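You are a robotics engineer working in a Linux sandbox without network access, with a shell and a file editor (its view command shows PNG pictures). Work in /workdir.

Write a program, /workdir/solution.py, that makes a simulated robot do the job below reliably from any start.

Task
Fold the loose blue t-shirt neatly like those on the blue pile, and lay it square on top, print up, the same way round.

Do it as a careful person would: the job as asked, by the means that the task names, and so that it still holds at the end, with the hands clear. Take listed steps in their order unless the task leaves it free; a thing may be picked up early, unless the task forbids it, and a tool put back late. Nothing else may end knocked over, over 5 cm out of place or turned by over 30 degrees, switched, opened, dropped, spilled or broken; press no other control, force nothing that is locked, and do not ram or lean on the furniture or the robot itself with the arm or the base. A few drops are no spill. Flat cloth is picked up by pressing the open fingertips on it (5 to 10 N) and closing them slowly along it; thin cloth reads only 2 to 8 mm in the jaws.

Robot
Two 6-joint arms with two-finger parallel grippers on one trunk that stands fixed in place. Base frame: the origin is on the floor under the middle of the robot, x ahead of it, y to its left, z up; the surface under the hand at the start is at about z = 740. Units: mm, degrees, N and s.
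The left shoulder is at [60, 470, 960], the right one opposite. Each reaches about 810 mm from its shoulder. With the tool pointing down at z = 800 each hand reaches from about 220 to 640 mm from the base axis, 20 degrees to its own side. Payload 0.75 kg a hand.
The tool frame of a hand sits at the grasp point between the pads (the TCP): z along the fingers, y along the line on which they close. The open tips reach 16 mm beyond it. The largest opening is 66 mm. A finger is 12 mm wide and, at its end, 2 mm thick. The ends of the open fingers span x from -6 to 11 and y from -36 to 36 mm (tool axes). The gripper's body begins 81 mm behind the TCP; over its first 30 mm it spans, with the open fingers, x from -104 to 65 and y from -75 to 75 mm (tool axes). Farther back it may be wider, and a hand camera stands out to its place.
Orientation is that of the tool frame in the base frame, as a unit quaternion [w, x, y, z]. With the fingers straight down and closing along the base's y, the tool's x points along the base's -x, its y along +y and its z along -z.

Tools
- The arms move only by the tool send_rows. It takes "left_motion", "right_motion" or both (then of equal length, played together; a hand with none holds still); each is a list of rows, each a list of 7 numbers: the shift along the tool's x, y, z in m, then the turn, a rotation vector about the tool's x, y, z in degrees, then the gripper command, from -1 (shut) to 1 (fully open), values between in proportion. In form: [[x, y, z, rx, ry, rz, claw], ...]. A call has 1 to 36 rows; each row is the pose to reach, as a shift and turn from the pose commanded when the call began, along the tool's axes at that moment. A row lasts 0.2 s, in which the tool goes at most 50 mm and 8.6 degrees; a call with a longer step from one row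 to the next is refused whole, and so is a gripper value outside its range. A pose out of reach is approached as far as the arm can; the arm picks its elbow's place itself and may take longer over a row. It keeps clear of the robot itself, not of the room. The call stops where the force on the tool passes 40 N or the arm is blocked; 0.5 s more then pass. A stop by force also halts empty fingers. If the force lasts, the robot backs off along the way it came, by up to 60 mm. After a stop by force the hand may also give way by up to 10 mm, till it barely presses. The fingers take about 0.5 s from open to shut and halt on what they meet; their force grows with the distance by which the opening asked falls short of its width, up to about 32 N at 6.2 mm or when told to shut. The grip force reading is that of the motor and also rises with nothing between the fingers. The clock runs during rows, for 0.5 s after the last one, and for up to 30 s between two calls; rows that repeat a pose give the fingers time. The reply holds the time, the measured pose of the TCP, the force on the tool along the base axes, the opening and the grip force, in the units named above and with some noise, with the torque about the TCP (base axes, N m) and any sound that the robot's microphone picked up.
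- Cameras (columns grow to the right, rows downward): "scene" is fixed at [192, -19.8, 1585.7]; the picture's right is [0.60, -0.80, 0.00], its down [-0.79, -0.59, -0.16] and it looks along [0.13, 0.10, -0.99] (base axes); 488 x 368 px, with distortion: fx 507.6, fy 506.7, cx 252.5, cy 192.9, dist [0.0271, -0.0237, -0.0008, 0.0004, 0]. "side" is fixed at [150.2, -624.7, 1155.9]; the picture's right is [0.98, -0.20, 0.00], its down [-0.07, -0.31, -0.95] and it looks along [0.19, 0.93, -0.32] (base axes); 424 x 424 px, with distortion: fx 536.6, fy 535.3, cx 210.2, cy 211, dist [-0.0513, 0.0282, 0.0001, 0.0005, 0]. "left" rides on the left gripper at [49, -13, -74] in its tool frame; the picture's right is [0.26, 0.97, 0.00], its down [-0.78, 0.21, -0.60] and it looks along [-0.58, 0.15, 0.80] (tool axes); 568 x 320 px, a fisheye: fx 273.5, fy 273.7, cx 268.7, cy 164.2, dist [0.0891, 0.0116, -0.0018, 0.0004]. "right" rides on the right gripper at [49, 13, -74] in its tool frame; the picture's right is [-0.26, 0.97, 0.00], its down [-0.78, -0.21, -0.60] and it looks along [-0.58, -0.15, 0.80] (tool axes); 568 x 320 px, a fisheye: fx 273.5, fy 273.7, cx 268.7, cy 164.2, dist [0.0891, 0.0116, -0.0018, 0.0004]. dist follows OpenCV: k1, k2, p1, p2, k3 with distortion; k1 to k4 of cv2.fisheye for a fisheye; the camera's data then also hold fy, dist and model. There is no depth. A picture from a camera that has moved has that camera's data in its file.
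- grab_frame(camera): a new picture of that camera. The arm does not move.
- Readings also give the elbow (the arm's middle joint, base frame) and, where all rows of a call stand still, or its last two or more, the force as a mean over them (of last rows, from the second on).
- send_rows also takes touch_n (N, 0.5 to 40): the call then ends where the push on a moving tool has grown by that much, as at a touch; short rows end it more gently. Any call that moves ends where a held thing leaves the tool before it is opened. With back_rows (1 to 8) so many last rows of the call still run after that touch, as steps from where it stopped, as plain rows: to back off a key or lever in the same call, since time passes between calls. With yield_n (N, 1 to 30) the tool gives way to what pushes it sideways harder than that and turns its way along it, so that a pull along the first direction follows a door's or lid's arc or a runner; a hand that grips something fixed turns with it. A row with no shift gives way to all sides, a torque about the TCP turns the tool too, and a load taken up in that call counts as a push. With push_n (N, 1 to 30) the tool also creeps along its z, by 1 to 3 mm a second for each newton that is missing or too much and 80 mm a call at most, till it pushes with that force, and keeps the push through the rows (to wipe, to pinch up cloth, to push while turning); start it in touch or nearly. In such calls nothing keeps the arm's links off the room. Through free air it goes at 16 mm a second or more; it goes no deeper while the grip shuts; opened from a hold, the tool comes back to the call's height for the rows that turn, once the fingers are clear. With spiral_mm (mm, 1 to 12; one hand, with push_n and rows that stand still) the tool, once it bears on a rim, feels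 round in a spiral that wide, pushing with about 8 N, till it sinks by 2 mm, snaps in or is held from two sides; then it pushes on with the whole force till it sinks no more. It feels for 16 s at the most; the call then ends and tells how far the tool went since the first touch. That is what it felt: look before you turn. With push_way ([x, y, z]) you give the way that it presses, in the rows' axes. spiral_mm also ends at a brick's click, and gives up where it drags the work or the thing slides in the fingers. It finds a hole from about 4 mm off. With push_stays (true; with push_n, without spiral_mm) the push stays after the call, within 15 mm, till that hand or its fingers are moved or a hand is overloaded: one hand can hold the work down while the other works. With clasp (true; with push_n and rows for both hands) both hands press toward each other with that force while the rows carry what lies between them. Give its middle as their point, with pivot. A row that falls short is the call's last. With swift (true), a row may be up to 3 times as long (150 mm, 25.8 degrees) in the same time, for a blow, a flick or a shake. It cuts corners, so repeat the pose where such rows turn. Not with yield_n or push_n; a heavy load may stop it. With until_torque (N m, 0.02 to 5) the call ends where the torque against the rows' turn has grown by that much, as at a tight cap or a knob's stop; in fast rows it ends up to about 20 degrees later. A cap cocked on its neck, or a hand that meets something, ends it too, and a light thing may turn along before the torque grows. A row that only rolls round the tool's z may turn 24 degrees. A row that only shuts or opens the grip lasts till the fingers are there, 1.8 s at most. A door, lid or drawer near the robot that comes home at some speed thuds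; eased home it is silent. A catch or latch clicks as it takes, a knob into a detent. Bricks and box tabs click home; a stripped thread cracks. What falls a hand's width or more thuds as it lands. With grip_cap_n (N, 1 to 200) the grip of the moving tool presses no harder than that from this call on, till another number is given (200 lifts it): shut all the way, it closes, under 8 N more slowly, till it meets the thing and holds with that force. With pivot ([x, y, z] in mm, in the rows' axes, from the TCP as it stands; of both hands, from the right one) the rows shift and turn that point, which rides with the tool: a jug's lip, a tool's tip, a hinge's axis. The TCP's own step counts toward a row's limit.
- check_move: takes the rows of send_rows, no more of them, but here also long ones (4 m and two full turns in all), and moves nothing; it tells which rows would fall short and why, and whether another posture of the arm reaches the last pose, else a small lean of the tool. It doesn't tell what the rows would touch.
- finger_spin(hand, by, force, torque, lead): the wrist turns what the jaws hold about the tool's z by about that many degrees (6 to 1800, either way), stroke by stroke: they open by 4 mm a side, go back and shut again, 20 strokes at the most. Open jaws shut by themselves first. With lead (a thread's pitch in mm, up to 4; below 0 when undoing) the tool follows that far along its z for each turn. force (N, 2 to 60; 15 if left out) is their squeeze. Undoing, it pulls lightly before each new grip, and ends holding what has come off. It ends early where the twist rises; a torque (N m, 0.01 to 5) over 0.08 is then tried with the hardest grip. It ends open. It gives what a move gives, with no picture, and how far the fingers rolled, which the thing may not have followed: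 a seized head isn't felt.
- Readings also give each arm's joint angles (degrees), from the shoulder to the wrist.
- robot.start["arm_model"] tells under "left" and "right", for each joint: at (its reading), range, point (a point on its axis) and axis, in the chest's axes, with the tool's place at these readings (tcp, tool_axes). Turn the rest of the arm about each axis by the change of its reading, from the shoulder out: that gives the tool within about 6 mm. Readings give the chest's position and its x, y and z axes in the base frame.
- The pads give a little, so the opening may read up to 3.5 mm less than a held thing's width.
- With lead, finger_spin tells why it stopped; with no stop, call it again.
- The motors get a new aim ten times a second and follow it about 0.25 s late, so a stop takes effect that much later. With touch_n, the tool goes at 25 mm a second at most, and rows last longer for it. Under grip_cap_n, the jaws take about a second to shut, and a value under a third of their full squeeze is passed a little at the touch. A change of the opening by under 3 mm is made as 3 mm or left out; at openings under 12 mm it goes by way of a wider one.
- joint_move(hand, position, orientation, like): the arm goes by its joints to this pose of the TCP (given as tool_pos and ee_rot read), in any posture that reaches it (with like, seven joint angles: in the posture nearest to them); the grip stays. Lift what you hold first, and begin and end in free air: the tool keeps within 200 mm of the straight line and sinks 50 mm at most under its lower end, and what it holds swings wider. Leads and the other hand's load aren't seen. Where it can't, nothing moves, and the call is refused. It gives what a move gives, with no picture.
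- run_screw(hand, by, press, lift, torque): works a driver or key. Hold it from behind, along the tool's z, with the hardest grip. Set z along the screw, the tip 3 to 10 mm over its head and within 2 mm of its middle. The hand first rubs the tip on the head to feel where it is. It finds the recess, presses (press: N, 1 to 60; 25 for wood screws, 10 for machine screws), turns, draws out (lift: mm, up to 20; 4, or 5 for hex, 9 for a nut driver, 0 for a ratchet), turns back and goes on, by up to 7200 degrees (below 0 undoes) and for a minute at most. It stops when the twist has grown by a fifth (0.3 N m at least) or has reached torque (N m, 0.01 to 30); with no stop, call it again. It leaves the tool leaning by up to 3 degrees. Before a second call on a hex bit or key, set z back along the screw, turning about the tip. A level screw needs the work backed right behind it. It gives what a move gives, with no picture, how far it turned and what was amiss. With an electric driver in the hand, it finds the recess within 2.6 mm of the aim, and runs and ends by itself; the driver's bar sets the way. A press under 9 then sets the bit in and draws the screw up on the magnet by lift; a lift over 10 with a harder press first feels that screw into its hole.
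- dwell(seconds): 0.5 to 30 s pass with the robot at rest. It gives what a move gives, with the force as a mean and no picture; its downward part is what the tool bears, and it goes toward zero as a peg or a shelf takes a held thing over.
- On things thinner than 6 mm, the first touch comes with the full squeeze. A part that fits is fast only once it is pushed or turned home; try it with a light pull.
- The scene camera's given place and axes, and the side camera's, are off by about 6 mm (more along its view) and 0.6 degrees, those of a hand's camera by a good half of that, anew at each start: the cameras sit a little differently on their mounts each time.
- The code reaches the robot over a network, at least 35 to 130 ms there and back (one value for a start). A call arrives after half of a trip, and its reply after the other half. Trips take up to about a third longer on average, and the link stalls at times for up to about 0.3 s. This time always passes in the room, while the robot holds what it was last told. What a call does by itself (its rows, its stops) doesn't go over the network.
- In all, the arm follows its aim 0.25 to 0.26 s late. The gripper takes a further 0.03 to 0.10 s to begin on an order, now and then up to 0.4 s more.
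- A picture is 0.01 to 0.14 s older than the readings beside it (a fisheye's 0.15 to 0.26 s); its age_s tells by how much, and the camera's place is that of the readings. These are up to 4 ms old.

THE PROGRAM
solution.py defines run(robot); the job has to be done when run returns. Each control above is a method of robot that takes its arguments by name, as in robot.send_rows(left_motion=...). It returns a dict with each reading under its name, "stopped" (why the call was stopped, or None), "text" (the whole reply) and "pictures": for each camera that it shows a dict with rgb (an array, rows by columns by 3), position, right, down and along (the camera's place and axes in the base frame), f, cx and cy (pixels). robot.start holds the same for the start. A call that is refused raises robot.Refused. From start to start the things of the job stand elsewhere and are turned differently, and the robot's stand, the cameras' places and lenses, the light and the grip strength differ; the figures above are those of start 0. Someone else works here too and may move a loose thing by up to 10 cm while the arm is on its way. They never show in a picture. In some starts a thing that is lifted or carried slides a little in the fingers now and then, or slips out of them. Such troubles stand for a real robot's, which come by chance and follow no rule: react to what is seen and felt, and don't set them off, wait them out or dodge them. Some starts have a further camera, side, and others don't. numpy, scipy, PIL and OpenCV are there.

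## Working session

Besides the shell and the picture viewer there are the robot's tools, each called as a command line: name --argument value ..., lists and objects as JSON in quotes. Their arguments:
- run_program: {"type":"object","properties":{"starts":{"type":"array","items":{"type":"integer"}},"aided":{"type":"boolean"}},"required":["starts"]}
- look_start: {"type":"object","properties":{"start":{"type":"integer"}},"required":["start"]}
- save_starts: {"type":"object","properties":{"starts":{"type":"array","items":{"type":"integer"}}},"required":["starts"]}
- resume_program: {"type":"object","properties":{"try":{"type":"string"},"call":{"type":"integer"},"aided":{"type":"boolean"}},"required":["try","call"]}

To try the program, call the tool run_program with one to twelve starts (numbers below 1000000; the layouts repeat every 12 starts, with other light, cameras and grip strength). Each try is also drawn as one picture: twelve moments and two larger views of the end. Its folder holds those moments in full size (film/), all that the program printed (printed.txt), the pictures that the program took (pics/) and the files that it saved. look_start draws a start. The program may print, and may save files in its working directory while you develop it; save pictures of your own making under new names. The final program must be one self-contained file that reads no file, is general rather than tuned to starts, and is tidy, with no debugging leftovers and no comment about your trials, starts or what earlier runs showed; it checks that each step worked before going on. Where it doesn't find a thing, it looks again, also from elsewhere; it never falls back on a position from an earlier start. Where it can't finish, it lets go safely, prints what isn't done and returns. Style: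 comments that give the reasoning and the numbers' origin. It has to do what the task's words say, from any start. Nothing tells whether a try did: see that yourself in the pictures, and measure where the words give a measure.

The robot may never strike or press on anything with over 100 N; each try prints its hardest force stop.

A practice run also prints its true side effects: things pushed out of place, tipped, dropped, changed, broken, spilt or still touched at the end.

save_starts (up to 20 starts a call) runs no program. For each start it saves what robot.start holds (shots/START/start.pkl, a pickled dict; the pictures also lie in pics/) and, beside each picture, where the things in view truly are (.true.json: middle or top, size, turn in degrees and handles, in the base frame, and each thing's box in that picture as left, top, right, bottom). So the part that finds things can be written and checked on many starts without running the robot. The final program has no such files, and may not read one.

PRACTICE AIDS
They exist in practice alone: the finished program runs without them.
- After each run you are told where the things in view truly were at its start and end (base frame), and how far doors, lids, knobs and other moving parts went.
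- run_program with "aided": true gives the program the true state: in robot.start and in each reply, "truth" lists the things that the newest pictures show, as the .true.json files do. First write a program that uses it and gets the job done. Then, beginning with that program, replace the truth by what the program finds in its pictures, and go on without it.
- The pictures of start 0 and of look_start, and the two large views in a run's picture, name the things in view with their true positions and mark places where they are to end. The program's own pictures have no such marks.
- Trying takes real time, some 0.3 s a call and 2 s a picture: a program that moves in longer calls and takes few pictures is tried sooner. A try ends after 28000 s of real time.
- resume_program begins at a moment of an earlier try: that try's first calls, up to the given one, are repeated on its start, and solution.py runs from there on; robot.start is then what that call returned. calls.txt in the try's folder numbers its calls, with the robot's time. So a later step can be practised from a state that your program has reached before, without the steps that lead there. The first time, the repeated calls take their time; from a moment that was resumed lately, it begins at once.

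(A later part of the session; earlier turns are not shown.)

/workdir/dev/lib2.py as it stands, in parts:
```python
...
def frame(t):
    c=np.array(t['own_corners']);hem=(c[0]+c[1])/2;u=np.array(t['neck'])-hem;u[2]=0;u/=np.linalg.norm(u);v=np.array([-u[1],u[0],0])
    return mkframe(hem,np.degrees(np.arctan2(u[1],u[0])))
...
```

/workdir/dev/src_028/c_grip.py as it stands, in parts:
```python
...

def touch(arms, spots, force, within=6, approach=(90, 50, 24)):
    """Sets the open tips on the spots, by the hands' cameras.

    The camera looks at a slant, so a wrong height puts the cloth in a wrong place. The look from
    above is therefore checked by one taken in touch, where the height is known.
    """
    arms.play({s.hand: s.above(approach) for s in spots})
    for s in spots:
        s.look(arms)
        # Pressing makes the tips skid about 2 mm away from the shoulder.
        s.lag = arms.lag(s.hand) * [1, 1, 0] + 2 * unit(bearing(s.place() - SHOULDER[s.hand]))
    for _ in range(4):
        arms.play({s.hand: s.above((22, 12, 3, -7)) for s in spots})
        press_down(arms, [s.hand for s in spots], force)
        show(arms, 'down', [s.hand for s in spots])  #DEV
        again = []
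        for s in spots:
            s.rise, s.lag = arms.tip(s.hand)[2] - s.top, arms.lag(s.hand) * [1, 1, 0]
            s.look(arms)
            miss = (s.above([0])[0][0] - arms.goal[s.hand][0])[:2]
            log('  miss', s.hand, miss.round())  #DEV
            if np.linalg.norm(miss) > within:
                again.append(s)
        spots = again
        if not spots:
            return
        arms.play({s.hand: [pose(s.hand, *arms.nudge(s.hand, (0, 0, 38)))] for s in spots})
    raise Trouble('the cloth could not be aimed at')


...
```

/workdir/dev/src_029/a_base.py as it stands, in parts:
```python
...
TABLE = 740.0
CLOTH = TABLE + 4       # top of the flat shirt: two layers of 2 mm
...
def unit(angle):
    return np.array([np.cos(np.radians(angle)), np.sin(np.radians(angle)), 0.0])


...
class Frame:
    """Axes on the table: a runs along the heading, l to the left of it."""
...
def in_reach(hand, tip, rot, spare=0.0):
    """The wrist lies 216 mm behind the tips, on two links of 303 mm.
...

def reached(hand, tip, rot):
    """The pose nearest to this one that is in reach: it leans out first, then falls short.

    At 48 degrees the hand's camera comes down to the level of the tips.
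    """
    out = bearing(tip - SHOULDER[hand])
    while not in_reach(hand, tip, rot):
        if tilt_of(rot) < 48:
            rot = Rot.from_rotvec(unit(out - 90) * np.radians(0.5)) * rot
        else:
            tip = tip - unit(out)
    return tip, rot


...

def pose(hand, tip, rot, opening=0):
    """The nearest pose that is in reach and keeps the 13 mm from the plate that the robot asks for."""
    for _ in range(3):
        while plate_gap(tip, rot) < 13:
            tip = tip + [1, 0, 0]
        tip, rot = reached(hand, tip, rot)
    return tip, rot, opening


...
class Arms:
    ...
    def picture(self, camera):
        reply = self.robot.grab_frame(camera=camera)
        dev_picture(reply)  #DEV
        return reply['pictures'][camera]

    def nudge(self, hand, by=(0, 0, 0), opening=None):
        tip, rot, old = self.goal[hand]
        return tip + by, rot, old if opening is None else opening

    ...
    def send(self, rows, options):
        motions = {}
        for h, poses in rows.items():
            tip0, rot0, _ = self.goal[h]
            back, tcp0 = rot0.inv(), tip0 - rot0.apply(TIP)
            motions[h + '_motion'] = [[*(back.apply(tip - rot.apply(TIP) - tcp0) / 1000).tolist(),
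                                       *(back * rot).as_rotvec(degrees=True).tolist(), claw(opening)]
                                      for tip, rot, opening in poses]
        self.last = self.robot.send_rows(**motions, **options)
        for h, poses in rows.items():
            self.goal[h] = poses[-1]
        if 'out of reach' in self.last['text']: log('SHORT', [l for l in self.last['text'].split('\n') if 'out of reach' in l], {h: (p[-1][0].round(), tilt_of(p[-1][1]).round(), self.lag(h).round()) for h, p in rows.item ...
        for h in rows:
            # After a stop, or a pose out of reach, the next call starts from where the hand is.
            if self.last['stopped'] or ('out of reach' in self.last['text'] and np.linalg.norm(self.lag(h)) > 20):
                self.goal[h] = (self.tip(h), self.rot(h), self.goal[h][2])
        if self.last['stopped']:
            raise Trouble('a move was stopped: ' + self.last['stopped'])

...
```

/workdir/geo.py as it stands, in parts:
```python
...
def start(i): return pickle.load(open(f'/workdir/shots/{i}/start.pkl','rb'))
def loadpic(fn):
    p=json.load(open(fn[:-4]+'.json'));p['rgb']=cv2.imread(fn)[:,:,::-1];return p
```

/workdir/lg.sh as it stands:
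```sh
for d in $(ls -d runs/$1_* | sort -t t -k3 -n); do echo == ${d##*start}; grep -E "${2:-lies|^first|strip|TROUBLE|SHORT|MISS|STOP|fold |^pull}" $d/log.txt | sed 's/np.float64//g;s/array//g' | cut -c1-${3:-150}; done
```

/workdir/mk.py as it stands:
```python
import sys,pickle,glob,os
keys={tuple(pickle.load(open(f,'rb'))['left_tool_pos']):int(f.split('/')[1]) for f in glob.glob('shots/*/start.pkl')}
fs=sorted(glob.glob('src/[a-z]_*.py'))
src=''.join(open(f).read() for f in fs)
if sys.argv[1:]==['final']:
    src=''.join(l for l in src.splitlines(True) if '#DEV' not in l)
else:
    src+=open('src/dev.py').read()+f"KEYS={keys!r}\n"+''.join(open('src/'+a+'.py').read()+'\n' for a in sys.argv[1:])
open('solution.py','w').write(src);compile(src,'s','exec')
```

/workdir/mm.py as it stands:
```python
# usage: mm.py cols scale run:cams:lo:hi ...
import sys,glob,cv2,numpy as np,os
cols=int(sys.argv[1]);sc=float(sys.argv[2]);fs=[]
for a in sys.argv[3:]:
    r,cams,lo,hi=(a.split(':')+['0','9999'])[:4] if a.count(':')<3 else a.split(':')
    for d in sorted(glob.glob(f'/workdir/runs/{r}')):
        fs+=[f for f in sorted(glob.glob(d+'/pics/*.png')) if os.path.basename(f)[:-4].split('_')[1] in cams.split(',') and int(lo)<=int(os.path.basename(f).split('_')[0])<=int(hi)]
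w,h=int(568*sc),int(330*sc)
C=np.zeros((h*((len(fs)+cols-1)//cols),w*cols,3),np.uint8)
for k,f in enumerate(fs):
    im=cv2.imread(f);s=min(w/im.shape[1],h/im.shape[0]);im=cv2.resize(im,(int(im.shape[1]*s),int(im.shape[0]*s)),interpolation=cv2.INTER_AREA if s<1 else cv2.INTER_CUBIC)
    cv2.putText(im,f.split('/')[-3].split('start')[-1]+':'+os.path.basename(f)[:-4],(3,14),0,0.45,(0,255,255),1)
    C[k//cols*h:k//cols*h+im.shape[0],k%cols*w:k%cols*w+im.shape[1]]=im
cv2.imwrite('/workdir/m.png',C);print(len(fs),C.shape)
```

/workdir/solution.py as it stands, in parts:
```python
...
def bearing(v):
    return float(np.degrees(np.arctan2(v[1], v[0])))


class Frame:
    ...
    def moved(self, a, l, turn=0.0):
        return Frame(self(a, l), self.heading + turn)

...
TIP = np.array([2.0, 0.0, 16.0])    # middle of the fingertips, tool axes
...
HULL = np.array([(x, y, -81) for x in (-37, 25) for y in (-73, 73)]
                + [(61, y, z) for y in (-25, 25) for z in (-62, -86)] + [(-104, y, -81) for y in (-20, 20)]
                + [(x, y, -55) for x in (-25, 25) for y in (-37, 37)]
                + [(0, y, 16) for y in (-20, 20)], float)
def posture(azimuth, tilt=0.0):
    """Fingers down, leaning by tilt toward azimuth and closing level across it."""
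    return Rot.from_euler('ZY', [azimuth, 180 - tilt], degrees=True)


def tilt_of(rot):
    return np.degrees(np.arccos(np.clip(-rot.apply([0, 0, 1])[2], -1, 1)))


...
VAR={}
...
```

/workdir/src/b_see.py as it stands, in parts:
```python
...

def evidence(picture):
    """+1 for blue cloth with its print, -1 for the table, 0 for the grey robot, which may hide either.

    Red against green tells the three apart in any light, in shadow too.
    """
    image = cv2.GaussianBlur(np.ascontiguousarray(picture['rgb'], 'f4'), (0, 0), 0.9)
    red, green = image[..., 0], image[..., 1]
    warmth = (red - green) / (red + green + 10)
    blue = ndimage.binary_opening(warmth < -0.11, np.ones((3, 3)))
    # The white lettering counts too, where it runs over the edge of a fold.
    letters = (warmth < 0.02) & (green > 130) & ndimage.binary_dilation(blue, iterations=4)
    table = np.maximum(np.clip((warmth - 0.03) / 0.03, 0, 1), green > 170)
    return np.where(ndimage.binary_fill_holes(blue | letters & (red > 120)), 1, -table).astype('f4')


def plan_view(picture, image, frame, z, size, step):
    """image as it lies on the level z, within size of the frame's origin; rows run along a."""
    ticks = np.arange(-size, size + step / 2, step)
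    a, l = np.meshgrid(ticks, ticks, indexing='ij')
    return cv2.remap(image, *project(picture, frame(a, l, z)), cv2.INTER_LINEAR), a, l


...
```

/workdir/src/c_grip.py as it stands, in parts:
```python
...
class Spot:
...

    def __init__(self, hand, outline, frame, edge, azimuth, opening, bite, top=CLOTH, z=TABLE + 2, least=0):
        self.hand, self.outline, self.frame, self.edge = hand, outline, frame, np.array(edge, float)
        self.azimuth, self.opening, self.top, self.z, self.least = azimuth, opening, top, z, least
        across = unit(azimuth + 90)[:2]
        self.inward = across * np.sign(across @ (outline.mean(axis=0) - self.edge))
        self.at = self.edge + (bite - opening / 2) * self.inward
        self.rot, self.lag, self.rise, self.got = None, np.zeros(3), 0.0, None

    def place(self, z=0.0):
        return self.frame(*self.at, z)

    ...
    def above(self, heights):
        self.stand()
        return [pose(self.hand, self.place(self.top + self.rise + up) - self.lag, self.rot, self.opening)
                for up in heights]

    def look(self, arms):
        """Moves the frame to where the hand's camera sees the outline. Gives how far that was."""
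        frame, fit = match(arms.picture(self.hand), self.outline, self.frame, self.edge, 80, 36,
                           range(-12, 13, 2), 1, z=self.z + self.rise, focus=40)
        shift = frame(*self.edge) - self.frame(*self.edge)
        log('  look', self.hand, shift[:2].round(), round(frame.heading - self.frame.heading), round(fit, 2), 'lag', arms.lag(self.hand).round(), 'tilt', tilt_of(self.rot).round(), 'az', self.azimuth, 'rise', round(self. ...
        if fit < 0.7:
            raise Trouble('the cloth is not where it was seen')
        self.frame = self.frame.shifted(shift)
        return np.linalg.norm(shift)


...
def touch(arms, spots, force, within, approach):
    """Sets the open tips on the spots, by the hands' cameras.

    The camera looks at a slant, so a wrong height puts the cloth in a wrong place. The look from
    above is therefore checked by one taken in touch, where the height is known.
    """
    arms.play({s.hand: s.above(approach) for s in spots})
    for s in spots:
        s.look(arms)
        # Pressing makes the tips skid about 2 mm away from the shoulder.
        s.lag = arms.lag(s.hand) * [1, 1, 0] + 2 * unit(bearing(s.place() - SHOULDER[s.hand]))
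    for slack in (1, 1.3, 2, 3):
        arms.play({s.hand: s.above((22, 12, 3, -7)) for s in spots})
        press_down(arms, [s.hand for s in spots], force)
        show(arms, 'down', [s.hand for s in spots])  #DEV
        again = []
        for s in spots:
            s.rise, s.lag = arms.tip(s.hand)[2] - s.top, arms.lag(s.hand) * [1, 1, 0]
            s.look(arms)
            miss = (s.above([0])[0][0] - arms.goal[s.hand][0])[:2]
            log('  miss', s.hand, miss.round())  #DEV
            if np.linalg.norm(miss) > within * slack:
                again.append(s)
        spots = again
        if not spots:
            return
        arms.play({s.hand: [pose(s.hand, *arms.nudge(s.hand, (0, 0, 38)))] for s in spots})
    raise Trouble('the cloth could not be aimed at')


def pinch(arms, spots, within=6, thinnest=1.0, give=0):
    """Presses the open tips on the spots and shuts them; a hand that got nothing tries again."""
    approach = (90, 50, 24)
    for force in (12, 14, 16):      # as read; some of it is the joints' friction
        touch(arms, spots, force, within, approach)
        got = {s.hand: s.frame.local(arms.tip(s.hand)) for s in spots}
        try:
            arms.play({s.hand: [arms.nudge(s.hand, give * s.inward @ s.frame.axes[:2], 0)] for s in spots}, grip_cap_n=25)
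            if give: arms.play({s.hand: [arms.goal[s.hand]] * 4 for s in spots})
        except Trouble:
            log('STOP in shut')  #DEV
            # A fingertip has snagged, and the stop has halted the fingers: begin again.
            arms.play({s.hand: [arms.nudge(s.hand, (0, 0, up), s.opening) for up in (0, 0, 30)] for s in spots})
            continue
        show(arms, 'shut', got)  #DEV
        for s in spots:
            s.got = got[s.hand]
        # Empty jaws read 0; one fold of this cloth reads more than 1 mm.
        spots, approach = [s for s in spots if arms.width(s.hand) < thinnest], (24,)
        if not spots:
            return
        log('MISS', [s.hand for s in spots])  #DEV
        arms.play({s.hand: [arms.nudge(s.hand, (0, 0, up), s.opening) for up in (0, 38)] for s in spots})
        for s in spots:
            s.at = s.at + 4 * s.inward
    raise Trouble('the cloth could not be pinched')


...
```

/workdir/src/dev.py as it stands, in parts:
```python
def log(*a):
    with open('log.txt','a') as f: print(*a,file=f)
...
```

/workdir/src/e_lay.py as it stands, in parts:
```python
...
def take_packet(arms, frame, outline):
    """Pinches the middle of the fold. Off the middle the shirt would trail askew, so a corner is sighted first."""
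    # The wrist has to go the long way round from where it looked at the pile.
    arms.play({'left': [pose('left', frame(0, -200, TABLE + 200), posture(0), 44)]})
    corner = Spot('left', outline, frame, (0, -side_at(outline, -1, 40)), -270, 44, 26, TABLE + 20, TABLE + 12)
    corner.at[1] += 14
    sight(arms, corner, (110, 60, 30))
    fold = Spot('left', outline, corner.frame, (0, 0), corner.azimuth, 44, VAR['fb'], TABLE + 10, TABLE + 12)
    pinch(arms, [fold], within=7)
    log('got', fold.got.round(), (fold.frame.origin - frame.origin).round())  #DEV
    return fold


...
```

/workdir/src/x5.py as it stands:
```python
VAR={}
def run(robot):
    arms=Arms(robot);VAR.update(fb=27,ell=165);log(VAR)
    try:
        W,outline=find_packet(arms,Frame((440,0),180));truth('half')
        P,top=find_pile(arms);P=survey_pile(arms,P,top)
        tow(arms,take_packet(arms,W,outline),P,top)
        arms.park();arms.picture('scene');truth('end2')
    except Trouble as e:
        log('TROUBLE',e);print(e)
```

View /workdir/m.png

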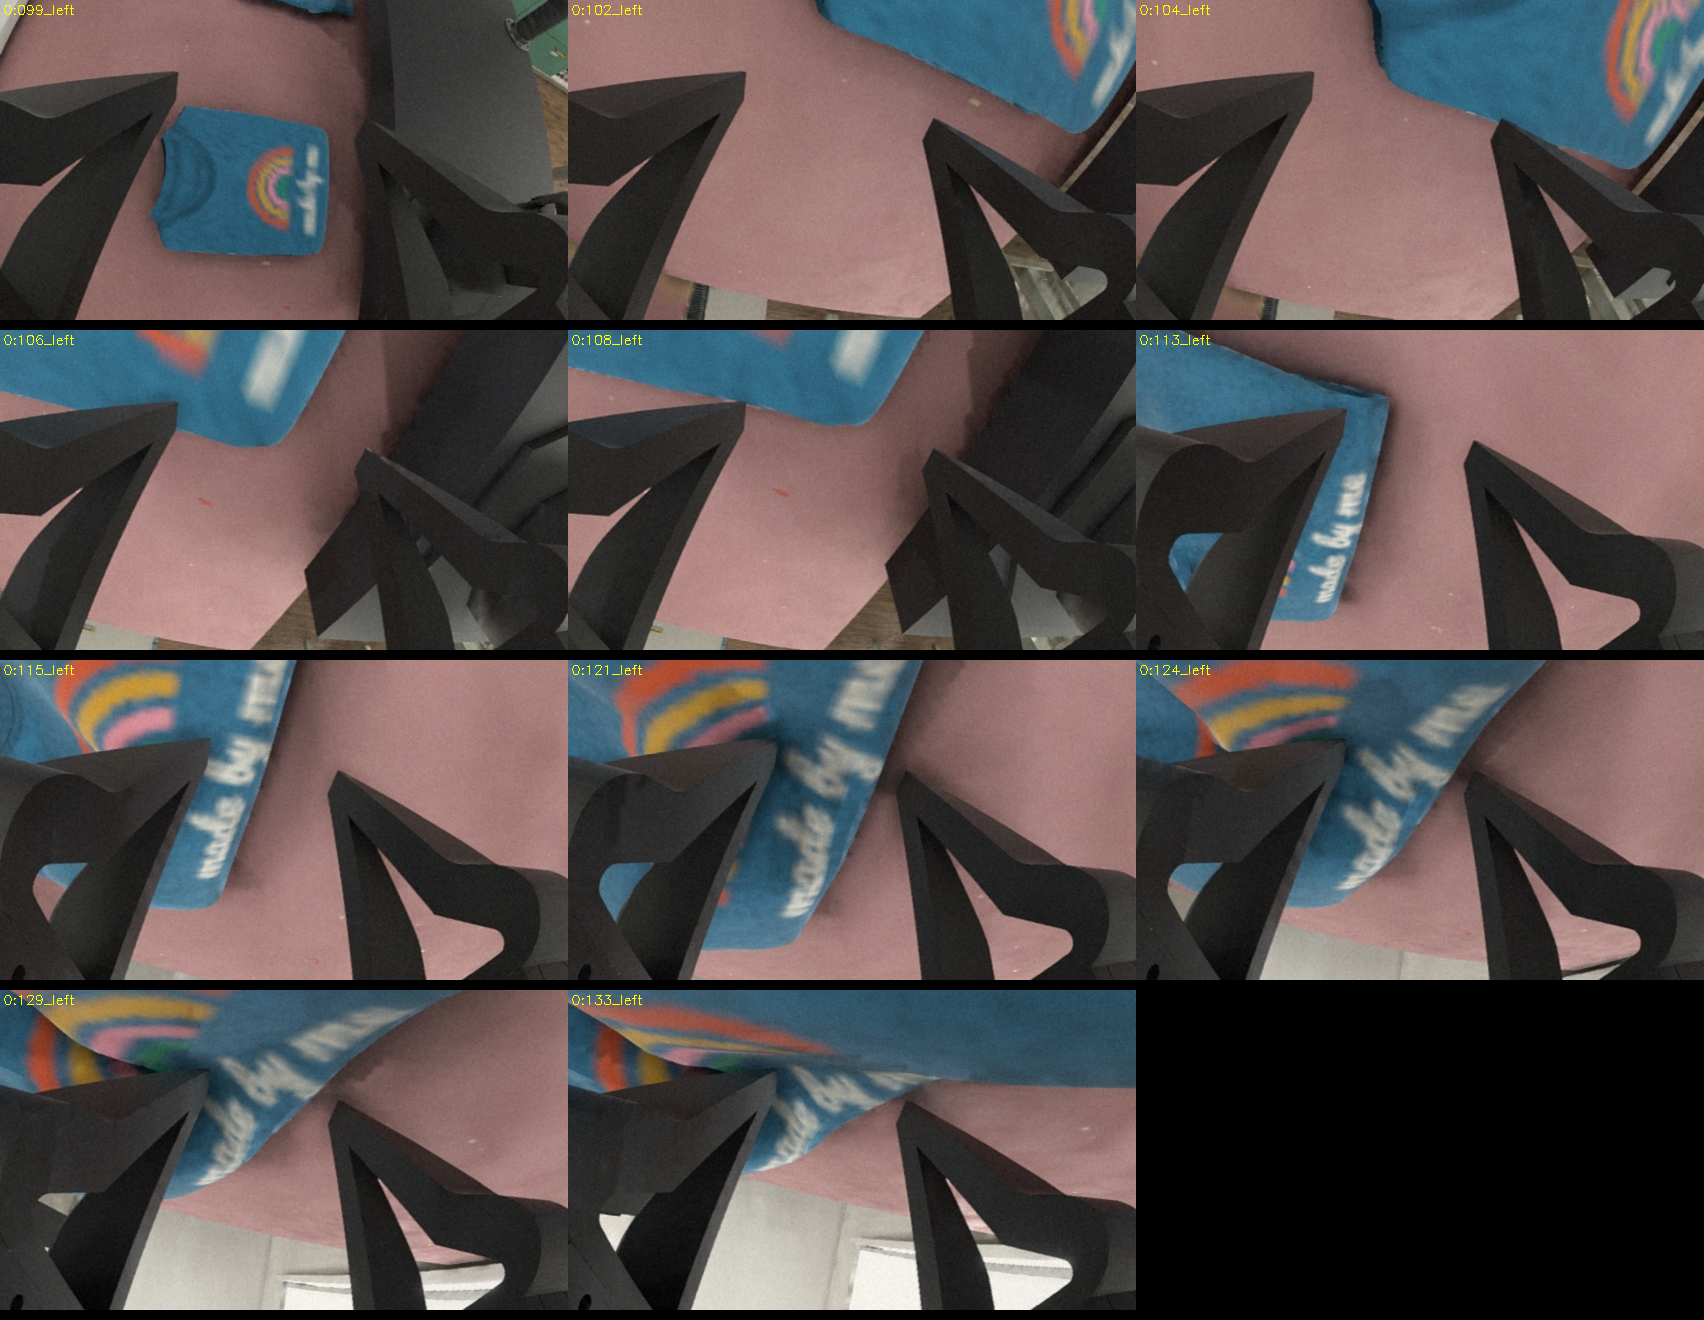

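```bash
cd /workdir && python - <<'E'
s=open('src/c_grip.py').read()
s=s.replace("""top=CLOTH, z=TABLE + 2, least=0):""","""top=CLOTH, z=TABLE + 2, least=0, thick=0):""")
s=s.replace("""        across = unit(azimuth + 90)[:2]
""","""        self.thick = thick
        across = unit(azimuth + 90)[:2]
""")
s=s.replace("pose(self.hand, self.place(self.top + self.rise + up) - self.lag, self.rot, self.opening)","pose(self.hand, self.place(self.top + self.rise + up + self.thick * (up > 20)) - self.lag, self.rot, self.opening)")
s=s.replace("""    def look(self, arms):""","""    def look(self, arms, across=False):""")
s=s.replace("""        log('  look',""","""        if across:
            inward = self.inward @ self.frame.axes[:2]
            shift = inward * (inward @ shift)
        log('  look',""")
s=s.replace("""    for s in spots:
        s.look(arms)
        # Pressing""","""    for s in spots:
        s.look(arms, across=s.thick > 0)
        # Pressing""")
s=s.replace("""            s.look(arms)
            miss =""","""            if not s.thick:
                s.look(arms)
            miss =""")
s=s.replace("arms.nudge(s.hand, (0, 0, 38))","arms.nudge(s.hand, (0, 0, 38 + s.thick))")
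s=s.replace("for up in (0, 0, 30)]","for up in (0, 0, 30 + s.thick)]").replace("for up in (0, 38)]","for up in (0, 38 + s.thick)]")
open('src/c_grip.py','w').write(s)
s=open('src/e_lay.py').read()
s=s.replace("44, 26, TABLE + 20, TABLE + 12)","44, 26, z=TABLE + 18, thick=30)").replace("(110, 60, 30))","(90, 50, 24))")
s=s.replace("VAR['fb'], TABLE + 10, TABLE + 12)","VAR['fb'], z=TABLE + 12, thick=30)")
open('src/e_lay.py','w').write(s)
E
python mk.py x5
```

```text
(no output)
```

resume_program --try "030_start0" --call 80 --aided true

```text
start 0: the program ran to its end; ended at 114 s after 18 calls; force stops 0; side effects: none; picture: runs/032_start0/film.png
truly, at the start (base frame, mm): blue t-shirt middle [457.0, -1.0, 742.0], its own corners (two of the hem, then the upper outer ends) [[304.0, -242.0, 742.0], [180.0, 67.0, 742.0], [469.0, 276.0, 743.0], [657.0, -192.0, 743.0]], the middle of its top edge [645.0, 75.0, 742.0], 100% lying open; folded blue t-shirt middle [363.0, 419.0, 792.0], turned -88.0 degrees; folded blue t-shirt middle [376.0, 420.0, 771.0], turned -87.0 degrees; folded blue t-shirt middle [369.0, 423.0, 750.0], turned -90.0 degrees
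truly, at the end (base frame, mm): blue t-shirt middle [331.0, -19.0, 756.0], its own corners (two of the hem, then the upper outer ends) [[214.0, -53.0, 747.0], [206.0, 48.0, 747.0], [368.0, 18.0, 745.0], [369.0, -73.0, 749.0]], the middle of its top edge [238.0, -15.0, 746.0], 30% lying open; folded blue t-shirt middle [376.0, 420.0, 771.0], turned -87.0 degrees; folded blue t-shirt middle [363.0, 419.0, 792.0], turned -88.0 degrees; folded blue t-shirt middle [369.0, 423.0, 750.0], turned -90.0 degrees
the cloth is not where it was seen
```

```bash
cd /workdir && d=$(ls -d runs/032*); cat $d/log.txt | sed 's/np.float64//g;s/array//g' | cut -c1-260 | tail -n +11; python mm.py 4 0.8 "032_start0:left,scene,side:112:999"
```

```text
survey [[456.0, 509.0], [259.0, 496.0]] 197.0 3.9
  look left [-9.  6.] 4 0.81 lag [ 9.  7. -1.] tilt 0.0 az -270.0 rise 0
  look left [-1. -0.] 12 0.69 lag [ 9.  8. -2.] tilt 6.0 az -270.0 rise 0
TROUBLE the cloth is not where it was seen
2 (264, 1816, 3)
```

View /workdir/m.png

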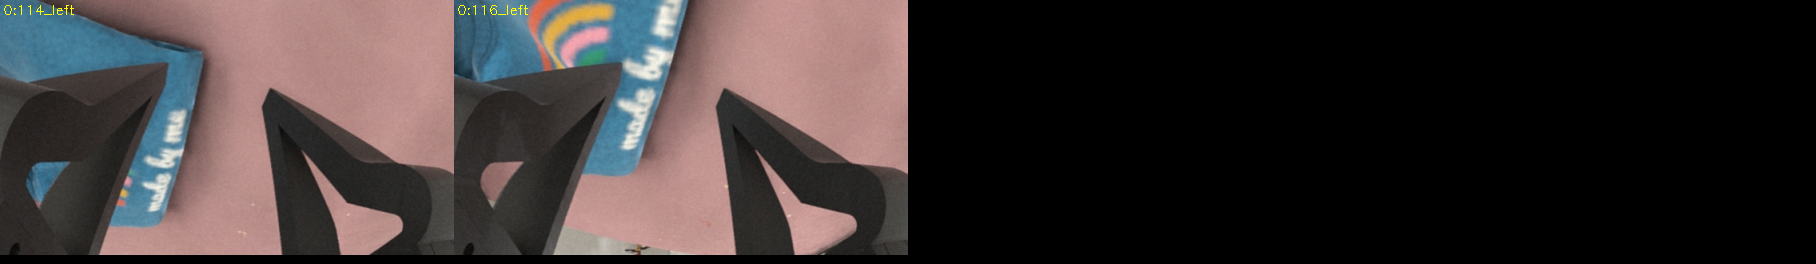

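```bash
cd /workdir && python - <<'E'
import glob,cv2,numpy as np
from geo import *
exec(open('src/a_base.py').read());exec(open('src/b_see.py').read())
for k in range(20):
    o=[]
    for c in('scene','left','right'):
        p=loadpic(f'shots/{k}/pics/000_{c}.png');e=evidence(p);im=cv2.GaussianBlur(p['rgb'].astype('f4'),(0,0),0.9)
        s,_,_=plan_view(p,np.dstack([im,e]),Frame((450,0),0),740,250,4);s=s[s[...,3]<-0.99]
        y=(s[:,1]-s[:,2])/(s[:,1]+s[:,2]+10);w=(s[:,0]-s[:,1])/(s[:,0]+s[:,1]+10)
        o.append(f"{np.percentile(y,[1,50,99]).round(2)} {np.percentile(w,[50,99]).round(2)}" if len(s) else '-')
    print(k,*o,sep=' | ')
p=loadpic('runs/032_start0/pics/116_left.png');im=p['rgb'].astype(float)
for n,(u,v) in dict(red=(105,40),yel=(135,35),pink=(160,45),table=(330,40)).items():
    r,g,b=im[v-1:v+2,u-1:u+2].mean((0,1));print(n,r,g,b,(g-b)/(g+b+10),(r-g)/(r+g+10))
E
```

```text
0 | [-0.01  0.01  0.02] [0.13 0.15] | [-0.01  0.02  0.03] [0.14 0.15] | [-0.02  0.    0.01] [0.13 0.14]
1 | [-0.    0.01  0.02] [0.14 0.15] | [-0.01  0.02  0.03] [0.15 0.16] | [-0.    0.01  0.02] [0.13 0.15]
2 | [0.01 0.02 0.03] [0.12 0.13] | [0.01 0.02 0.12] [0.12 0.13] | [0.02 0.03 0.04] [0.14 0.14]
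3 | [-0.02 -0.    0.  ] [0.11 0.13] | [-0.02 -0.    0.  ] [0.12 0.13] | [-0.02 -0.01 -0.  ] [0.11 0.12]
4 | [0.01 0.02 0.02] [0.11 0.12] | [0.01 0.03 0.04] [0.14 0.15] | [-0.01  0.    0.01] [0.12 0.12]
5 | [-0.04 -0.02 -0.02] [0.09 0.1 ] | [-0.01  0.01  0.02] [0.16 0.17] | [-0.01  0.    0.01] [0.12 0.13]
6 | [-0.01  0.    0.02] [0.14 0.15] | [-0.05 -0.04 -0.03] [0.07 0.08] | [-0.04 -0.02 -0.02] [0.11 0.12]
7 | [-0.02  0.    0.01] [0.12 0.13] | [-0.02 -0.01 -0.01] [0.11 0.12] | [-0.    0.02  0.03] [0.17 0.18]
8 | [0.   0.01 0.02] [0.13 0.13] | [0.   0.02 0.03] [0.14 0.15] | [-0.02  0.02  0.03] [0.15 0.16]
9 | [-0.02 -0.01 -0.  ] [0.11 0.12] | [-0.02 -0.    0.  ] [0.12 0.13] | [-0.01  0.01  0.02] [0.14 0.15]
10 | [0.01 0.02 0.03] [0.13 0.14] | [0.02 0.04 0.06] [0.14 0.15] | [0.01 0.03 0.04] [0.14 0.15]
11 | [-0.    0.02  0.03] [0.13 0.16] | [0.   0.03 0.05] [0.15 0.16] | [-0.    0.01  0.02] [0.14 0.15]
12 | [-0.03 -0.01 -0.01] [0.12 0.14] | [-0.03 -0.01 -0.  ] [0.13 0.14] | [-0.02 -0.    0.  ] [0.15 0.16]
13 | [0.02 0.04 0.04] [0.13 0.14] | [0.01 0.03 0.04] [0.12 0.13] | [0.02 0.04 0.05] [0.15 0.16]
14 | [-0.02 -0.    0.  ] [0.14 0.15] | [-0.02 -0.01 -0.01] [0.12 0.13] | [-0.02 -0.    0.01] [0.14 0.15]
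15 | [0.01 0.03 0.04] [0.14 0.16] | [0.01 0.03 0.04] [0.15 0.16] | [0.03 0.06 0.1 ] [0.18 0.2 ]
16 | [-0.02 -0.    0.  ] [0.12 0.15] | [-0.02 -0.    0.01] [0.11 0.12] | [-0.02 -0.    0.  ] [0.13 0.15]
17 | [-0.03 -0.02 -0.02] [0.09 0.1 ] | [-0.02 -0.01 -0.01] [0.1  0.11] | [-0.02 -0.01  0.  ] [0.12 0.13]
18 | [-0.01  0.01  0.01] [0.14 0.15] | [0.05 0.06 0.07] [0.14 0.14] | [-0.01  0.01  0.02] [0.14 0.15]
19 | [-0.01 -0.    0.01] [0.12 0.13] | [-0.01  0.01  0.01] [0.13 0.14] | [-0.01  0.01  0.02] [0.16 0.17]
red 132.55555555555554 128.0 140.88888888888889 -0.04621513944223106 0.016837782340862376
yel 219.11111111111111 171.33333333333334 82.11111111111111 0.3386756642766765 0.11931187569367367
pink 240.55555555555554 161.0 173.33333333333334 -0.03581800580832529 0.193304535637149
table 164.55555555555554 124.66666666666667 122.0 0.010389610389610407 0.1333085777942814
```

```bash
cd /workdir && python - <<'E'
s=open('src/b_see.py').read()
s=s.replace("""def evidence(picture):""",'''def painted(picture):
    """The red and the yellow of the print, both much deeper than the table's pink."""
    red, green, blue = np.moveaxis(cv2.GaussianBlur(np.ascontiguousarray(picture['rgb'], 'f4'), (0, 0), 0.9), 2, 0)
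    return (red > green + 10) & ((red > 1.8 * green + 10) | (green > 1.35 * blue + 10))


def evidence(picture):''')
s=s.replace("green > 170)\n","green > 170) * ~painted(picture)\n")
open('src/b_see.py','w').write(s)
E
python mk.py x5
```

```text
(no output)
```

resume_program --try "030_start0" --call 80 --aided true

```text
start 0: the program ran to its end; ended at 123 s after 26 calls; force stops 1, the hardest at 40 N; side effects: print tee is still touched; picture: runs/033_start0/film.png
truly, at the start (base frame, mm): blue t-shirt middle [457.0, -1.0, 742.0], its own corners (two of the hem, then the upper outer ends) [[304.0, -242.0, 742.0], [180.0, 67.0, 742.0], [469.0, 276.0, 743.0], [657.0, -192.0, 743.0]], the middle of its top edge [645.0, 75.0, 742.0], 100% lying open; folded blue t-shirt middle [363.0, 419.0, 792.0], turned -88.0 degrees; folded blue t-shirt middle [376.0, 420.0, 771.0], turned -87.0 degrees; folded blue t-shirt middle [369.0, 423.0, 750.0], turned -90.0 degrees
truly, at the end (base frame, mm): blue t-shirt middle [623.0, 124.0, 756.0], its own corners (two of the hem, then the upper outer ends) [[546.0, 30.0, 747.0], [485.0, 111.0, 746.0], [634.0, 171.0, 745.0], [681.0, 107.0, 749.0]], the middle of its top edge [545.0, 81.0, 746.0], 27% lying open; folded blue t-shirt middle [376.0, 420.0, 771.0], turned -87.0 degrees; folded blue t-shirt middle [363.0, 419.0, 792.0], turned -88.0 degrees; folded blue t-shirt middle [369.0, 423.0, 750.0], turned -90.0 degrees
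a move was stopped: stopped in row 5 (left hand): the force on the tool passed its limit at 40 N (the readings are from after the stop); the commanded pose is now the measured one
```

```bash
cd /workdir && d=$(ls -d runs/033*); cat $d/log.txt | sed 's/np.float64//g;s/array//g' | cut -c1-260 | tail -n +11; python mm.py 4 0.8 "033_start0:left,scene,side:112:999"
```

```text
survey [[455.0, 509.0], [259.0, 496.0]] 196.0 3.9
  look left [-9.  6.] 4 0.81 lag [ 9.  7. -1.] tilt 0.0 az -270.0 rise 0
  look left [-1. -0.] 12 0.72 lag [ 9.  8. -2.] tilt 6.0 az -270.0 rise 0
down t 116.6 | l [405. -23. 731.] e[ 9.  3. 11.] F[-9. 12. 18.] w44.5
  miss left [1. 4.]
shut t 118.5 | l [405. -23. 731.] e[ 7. -2. 12.] F[-8. 10. 17.] w3.8
got [6. 4.] [-10.   6.   0.]
tow1 t 121.2 | l [614.  84. 765.] e[  6.  12. -10.] F[10. -8. -1.] w3.5
MARK tow1 3
TRUTH tow1 {'corners': [[478, -67, 742], [672, 22, 752], [611, 180, 748], [405, 94, 747]], 'top_z': 786, 'own_corners': [[455, -7, 747], [415, 85, 747], [579, 111, 747], [607, 33, 749]], 'neck': [466, 42, 746]}
TROUBLE a move was stopped: stopped in row 5 (left hand): the force on the tool passed its limit at 40 N (the readings are from after the stop); the commanded pose is now the measured one
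4 (264, 1816, 3)
```

View /workdir/m.png

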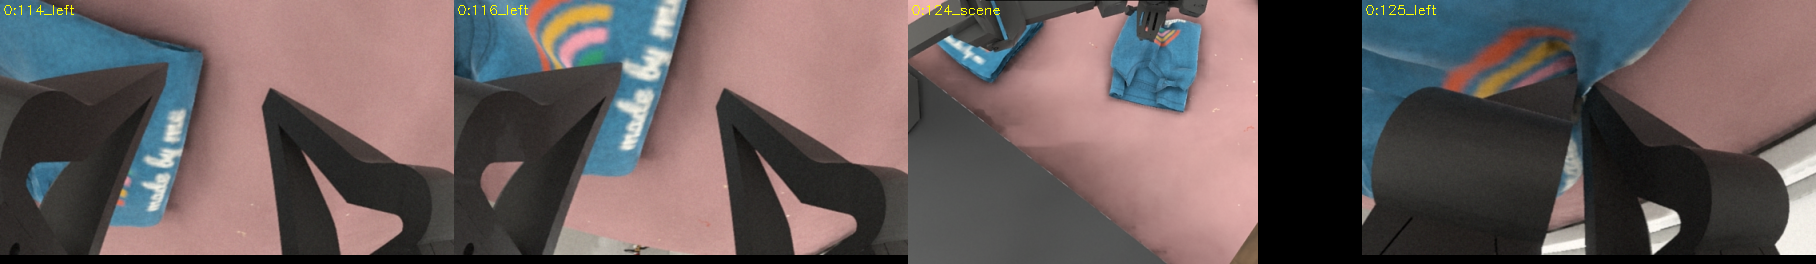

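```bash
cd /workdir && python - <<'E'
import cv2
im=cv2.imread('runs/033_start0/film.png');cv2.imwrite('m.png',im[400:])
exec(open('solution.py').read())
VAR.update(ell=165)
ell,low=165,765
pile=Frame((259,496),3.9).moved(0,-94.5)
F=Frame((421,-14),183);begun=3;start=F(ell+6,4)
turn, arrive = pile(229 + ell + 20, 0), min(90, pile.heading + 90)
u = np.linspace(0, 1, 30)[:, None]
axle = ((1 - u) ** 3 * start + 3 * u * (1 - u) ** 2 * (start + 260 * unit(begun))+ 3 * u ** 2 * (1 - u) * (turn - 330 * unit(arrive)) + u ** 3 * turn)
headings = [bearing(step) for step in np.gradient(axle, axis=0)]
for at,h in zip(axle,headings):
    t,r,_=pose('left', at + ell * unit(h) + [0, 0, low], posture(h - 90));H=t+r.apply(HULL-TIP)
    print(round(h),t.round(),tilt_of(r).round(),H[:,0].max().round(),H[:,2].min().round(), H[:14,2].min().round())
E
```

```text
4 [415. -16. 765.] 3.0 487.0 765.0 834.0
5 [441. -12. 765.] 6.0 511.0 764.0 831.0
6 [467.  -4. 765.] 9.0 533.0 764.0 829.0
8 [491.   5. 765.] 11.0 555.0 763.0 827.0
11 [515.  15. 765.] 14.0 575.0 763.0 824.0
13 [537.  26. 765.] 16.0 595.0 762.0 822.0
15 [558.  39. 765.] 18.0 614.0 762.0 820.0
18 [578.  53. 765.] 20.0 631.0 762.0 817.0
21 [597.  68. 765.] 22.0 647.0 762.0 814.0
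24 [614.  85. 765.] 22.0 662.0 762.0 813.0
27 [630. 103. 765.] 24.0 675.0 762.0 811.0
31 [644. 122. 765.] 24.0 688.0 762.0 810.0
34 [657. 142. 765.] 24.0 699.0 762.0 809.0
38 [668. 163. 765.] 24.0 708.0 762.0 809.0
42 [677. 186. 765.] 24.0 718.0 763.0 810.0
46 [685. 208. 765.] 23.0 731.0 763.0 811.0
50 [691. 232. 765.] 22.0 742.0 763.0 813.0
54 [695. 256. 765.] 22.0 752.0 763.0 814.0
57 [699. 281. 765.] 21.0 760.0 764.0 816.0
61 [701. 306. 765.] 19.0 767.0 764.0 818.0
65 [702. 331. 765.] 18.0 772.0 764.0 820.0
68 [702. 357. 765.] 16.0 777.0 764.0 822.0
72 [702. 384. 765.] 15.0 780.0 765.0 824.0
75 [701. 411. 765.] 14.0 782.0 765.0 826.0
78 [699. 439. 765.] 13.0 782.0 765.0 827.0
81 [696. 468. 765.] 12.0 781.0 765.0 828.0
83 [693. 498. 765.] 12.0 779.0 765.0 829.0
86 [689. 529. 765.] 11.0 775.0 765.0 829.0
88 [684. 561. 765.] 11.0 771.0 765.0 829.0
89 [681. 595. 765.] 11.0 767.0 765.0 829.0
```

View /workdir/m.png

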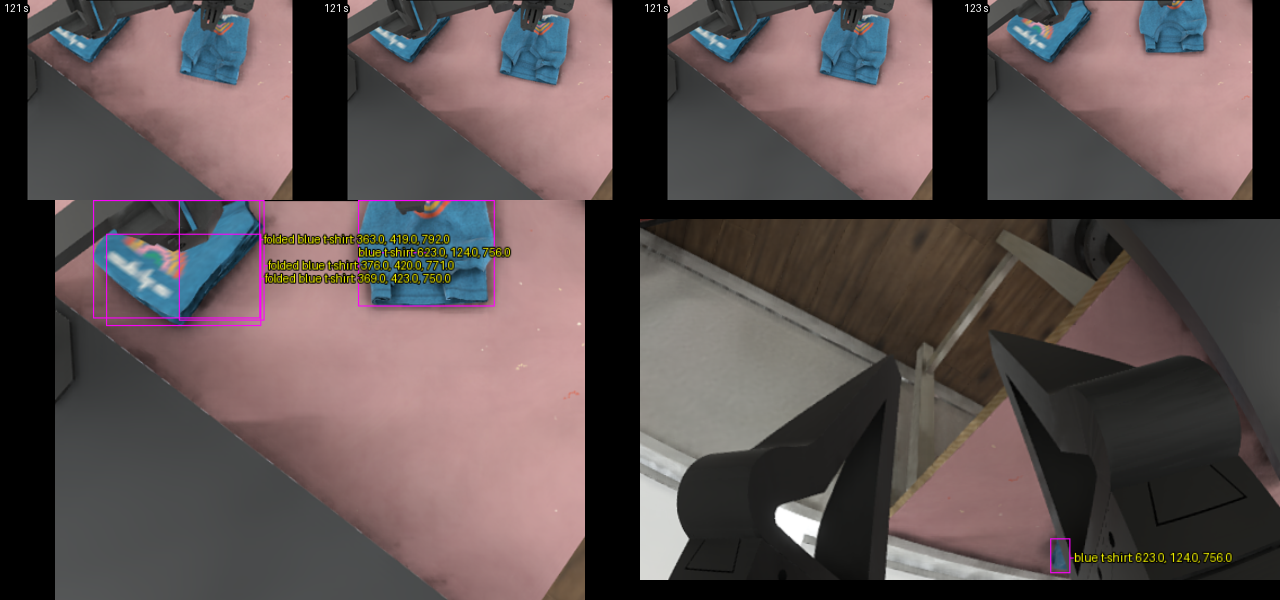

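```bash
cd /workdir && python - <<'E'
s=open('src/a_base.py').read()
s=s.replace("""        if 'out of reach' in self.last['text']: log(""","""        if self.last['stopped']: log('STOPPED', self.last['text'].replace('\\n', ' ; ')[:900])  #DEV
        if 'out of reach' in self.last['text']: log(""")
open('src/a_base.py','w').write(s)
s=open('src/x5.py').read()
s=s.replace("print(e)","print(e);[arms.picture(c) for c in robot.start['pictures'] or ('left','side')] if 0 else [arms.picture(c) for c in ('left','side')]")
open('src/x5.py','w').write(s)
E
python mk.py x5; cat runs/033_start0/calls.txt | tail -8
```

```text
99 115.0 s send_rows
100 115.8 s send_rows
101 116.6 s send_rows
102 118.5 s send_rows
103 121.2 s send_rows
104 121.2 s grab_frame
105 121.3 s grab_frame
106 122.9 s send_rows
```

resume_program --try "030_start0" --call 80 --aided true

```text
start 0: the program ran to its end; ended at 123 s after 28 calls; force stops 1, the hardest at 40 N; side effects: print tee is still touched; picture: runs/034_start0/film.png
truly, at the start (base frame, mm): blue t-shirt middle [457.0, -1.0, 742.0], its own corners (two of the hem, then the upper outer ends) [[304.0, -242.0, 742.0], [180.0, 67.0, 742.0], [469.0, 276.0, 743.0], [657.0, -192.0, 743.0]], the middle of its top edge [645.0, 75.0, 742.0], 100% lying open; folded blue t-shirt middle [363.0, 419.0, 792.0], turned -88.0 degrees; folded blue t-shirt middle [376.0, 420.0, 771.0], turned -87.0 degrees; folded blue t-shirt middle [369.0, 423.0, 750.0], turned -90.0 degrees
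truly, at the end (base frame, mm): blue t-shirt middle [617.0, 115.0, 758.0], its own corners (two of the hem, then the upper outer ends) [[536.0, 24.0, 747.0], [479.0, 109.0, 746.0], [632.0, 159.0, 745.0], [673.0, 95.0, 749.0]], the middle of its top edge [537.0, 74.0, 746.0], 27% lying open; folded blue t-shirt middle [376.0, 420.0, 771.0], turned -87.0 degrees; folded blue t-shirt middle [363.0, 419.0, 792.0], turned -88.0 degrees; folded blue t-shirt middle [369.0, 423.0, 750.0], turned -90.0 degrees
a move was stopped: stopped in row 5 (left hand): the force on the tool passed its limit at 40 N (the readings are from after the stop); the commanded pose is now the measured one
```

```bash
cd /workdir && d=$(ls -d runs/034*); cat $d/log.txt | sed 's/np.float64//g;s/array//g' | cut -c1-1000 | tail -n 5; python mm.py 3 1 "034_start0:left,scene,side:125:999"
```

```text
tow1 t 121.5 | l [614.  83. 765.] e[ 6. 12. -5.] F[-17.  11.   3.] w3.2
MARK tow1 3
TRUTH tow1 {'corners': [[480, -69, 742], [673, 22, 753], [610, 180, 751], [405, 91, 747]], 'top_z': 785, 'own_corners': [[456, -9, 747], [415, 82, 747], [578, 111, 747], [608, 33, 749]], 'neck': [466, 40, 746]}
STOPPED time_s: 123.1 ; left_tool_pos: [656.6, 141.1, 796.7] ; left_ee_rot: [0.218, 0.469, 0.856, 0.002] ; left_contact_force: [11.1, -6.8, 0.0] ; left_torque: [0.22, 0.18, -0.03] ; left_gripper_width: 3.2 ; left_grasp_force: 31.7 ; left_joint angles: [28.9, 67.4, 0.0, 30.8, -0.4, 56.7, -28.4] ; left_elbow: [322.1, 324.9, 1019.9] ; right_tool_pos: [299.8, -536.0, 1006.6] ; right_ee_rot: [0.003, -0.424, 0.906, 0.011] ; right_contact_force: [1.3, 0.7, -1.1] ; right_torque: [0.02, -0.04, -0.02] ; right_gripper_width: 34.0 ; right_grasp_force: 0.0 ; right_joint angles: [-16.3, -19.5, 0.0, 120.3, 1.1, 79.7, -66.7] ; right_elbow: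 [18.0, -458.2, 1262.9] ; left joints allow a turn about the tool's z of: [140.0, -200.0] ; chest position: [0.1, -0.0, 960.0] ; chest axes: [[1.0, 0.0, 0.0], [0.0, 1.0, 0.0], [0.0, 0.0, 1.0]] ; stops so far: 1, the hardest at 40 N ; stopped in row 5 (left hand): the force on 
TROUBLE a move was stopped: stopped in row 5 (left hand): the force on the tool passed its limit at 40 N (the readings are from after the stop); the commanded pose is now the measured one
3 (330, 1704, 3)
```

View /workdir/m.png

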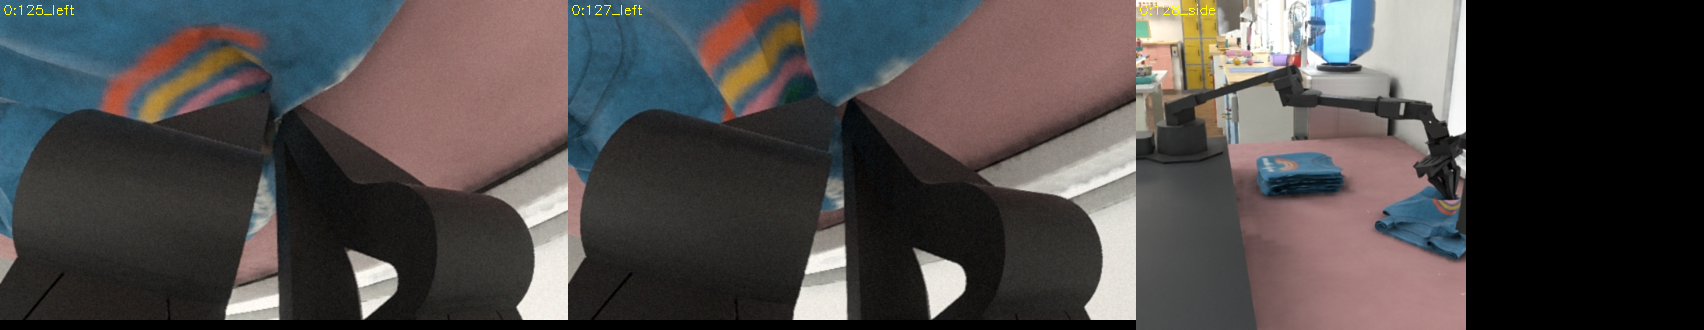

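```bash
cd /workdir && python - <<'E'
s=open('src/a_base.py').read()
s=s.replace("def reached(hand, tip, rot):","def reached(hand, tip, rot, spare):")
s=s.replace("    while not in_reach(hand, tip, rot):\n        if tilt_of(rot) < 48:","    while not in_reach(hand, tip, rot, spare if tilt_of(rot) < 40 else 0):\n        if tilt_of(rot) < 48:")
s=s.replace("def pose(hand, tip, rot, opening=0):","def pose(hand, tip, rot, opening=0, spare=0):")
s=s.replace("reached(hand, tip, rot)\n    return tip, rot, opening","reached(hand, tip, rot, spare)\n    return tip, rot, opening")
open('src/a_base.py','w').write(s)
s=open('src/e_lay.py').read()
s=s.replace("posture(h - 90))","posture(h - 90), spare=35)")
open('src/e_lay.py','w').write(s)
E
python mk.py x5
```

```text
(no output)
```

resume_program --try "030_start0" --call 80 --aided true

```text
start 0: the program ran to its end; ended at 142 s after 38 calls; force stops 0; side effects: none; picture: runs/035_start0/film.png
truly, at the start (base frame, mm): blue t-shirt middle [457.0, -1.0, 742.0], its own corners (two of the hem, then the upper outer ends) [[304.0, -242.0, 742.0], [180.0, 67.0, 742.0], [469.0, 276.0, 743.0], [657.0, -192.0, 743.0]], the middle of its top edge [645.0, 75.0, 742.0], 100% lying open; folded blue t-shirt middle [363.0, 419.0, 792.0], turned -88.0 degrees; folded blue t-shirt middle [376.0, 420.0, 771.0], turned -87.0 degrees; folded blue t-shirt middle [369.0, 423.0, 750.0], turned -90.0 degrees
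truly, at the end (base frame, mm): blue t-shirt middle [365.0, 422.0, 818.0], its own corners (two of the hem, then the upper outer ends) [[485.0, 409.0, 837.0], [486.0, 408.0, 795.0], [323.0, 398.0, 807.0], [339.0, 458.0, 811.0]], the middle of its top edge [441.0, 398.0, 827.0], 25% lying open; folded blue t-shirt middle [353.0, 418.0, 792.0], turned -88.0 degrees; folded blue t-shirt middle [376.0, 419.0, 771.0], turned -87.0 degrees; folded blue t-shirt middle [368.0, 423.0, 750.0], turned -90.0 degrees
```

```bash
cd /workdir && d=$(ls -d runs/035*); cat $d/log.txt | sed 's/np.float64//g;s/array//g' | cut -c1-300 | tail -n +16 | grep -v MARK; python mm.py 3 1 "035_start0:left,scene,side:125:999"
```

```text
shut t 118.7 | l [406. -22. 731.] e[ 8. -2. 12.] F[-5.  4. 17.] w3.8
got [5. 2.] [-9.  6.  0.]
tow1 t 121.3 | l [616.  85. 765.] e[ 8. 10. -0.] F[ 1. -2.  4.] w3.2
TRUTH tow1 {'corners': [[504, -76, 742], [688, 31, 758], [616, 180, 754], [417, 78, 747]], 'top_z': 786, 'own_corners': [[475, -19, 747], [428, 70, 747], [589, 109, 746], [622, 36, 749]], 'neck': [482, 30, 746]}
tow2 t 126.1 | l [682. 595. 765.] e[ -2.   4. -12.] F[15.  4. -2.] w3.2
TRUTH tow2 {'corners': [[617, 392, 747], [793, 404, 742], [778, 617, 748], [607, 615, 747]], 'top_z': 785, 'own_corners': [[729, 403, 747], [629, 398, 746], [662, 560, 746], [743, 560, 749]], 'neck': [687, 431, 746]}
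pivot t 130.6 | l [515. 419. 765.] e[ -1.   6. -10.] F[-2.  1. -5.] w3.2
PILE pivot [363.0, 419.0, 792.0] 2.0
TRUTH pivot {'corners': [[503, 353, 752], [722, 383, 755], [692, 562, 742], [481, 521, 748]], 'top_z': 784, 'own_corners': [[700, 498, 747], [715, 399, 746], [552, 413, 745], [543, 494, 749]], 'neck': [676, 453, 746]}
climb t 132.4 | l [421. 412. 857.] e[ 4.  5. -5.] F[12. -1. -3.] w3.2
PILE climb [359.0, 418.0, 792.0] 2.0
TRUTH climb {'corners': [[417, 342, 839], [594, 360, 750], [589, 501, 744], [418, 508, 816]], 'top_z': 869, 'own_corners': [[606, 447, 768], [589, 381, 746], [455, 404, 813], [473, 461, 809]], 'neck': [572, 419, 768]}
laid t 134.3 | l [274. 402. 820.] e[ 6.  6. -1.] F[10. -2. -3.] w3.2
PILE laid [353.0, 418.0, 792.0] 2.0
TRUTH laid {'corners': [[283, 332, 823], [499, 387, 795], [499, 461, 803], [283, 506, 803]], 'top_z': 844, 'own_corners': [[485, 409, 837], [486, 407, 795], [323, 398, 807], [339, 457, 811]], 'neck': [441, 398, 826]}
PILE end [353.0, 418.0, 792.0] 2.0
TRUTH end {'corners': [[282, 332, 816], [499, 387, 795], [499, 461, 803], [283, 506, 803]], 'top_z': 844, 'own_corners': [[485, 409, 837], [486, 408, 795], [323, 398, 807], [339, 458, 811]], 'neck': [441, 398, 827]}
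PILE end2 [353.0, 418.0, 792.0] 2.0
TRUTH end2 {'corners': [[282, 332, 816], [499, 387, 795], [499, 461, 803], [283, 506, 803]], 'top_z': 844, 'own_corners': [[485, 409, 837], [486, 408, 795], [323, 398, 807], [339, 458, 811]], 'neck': [441, 398, 827]}
7 (990, 1704, 3)
```

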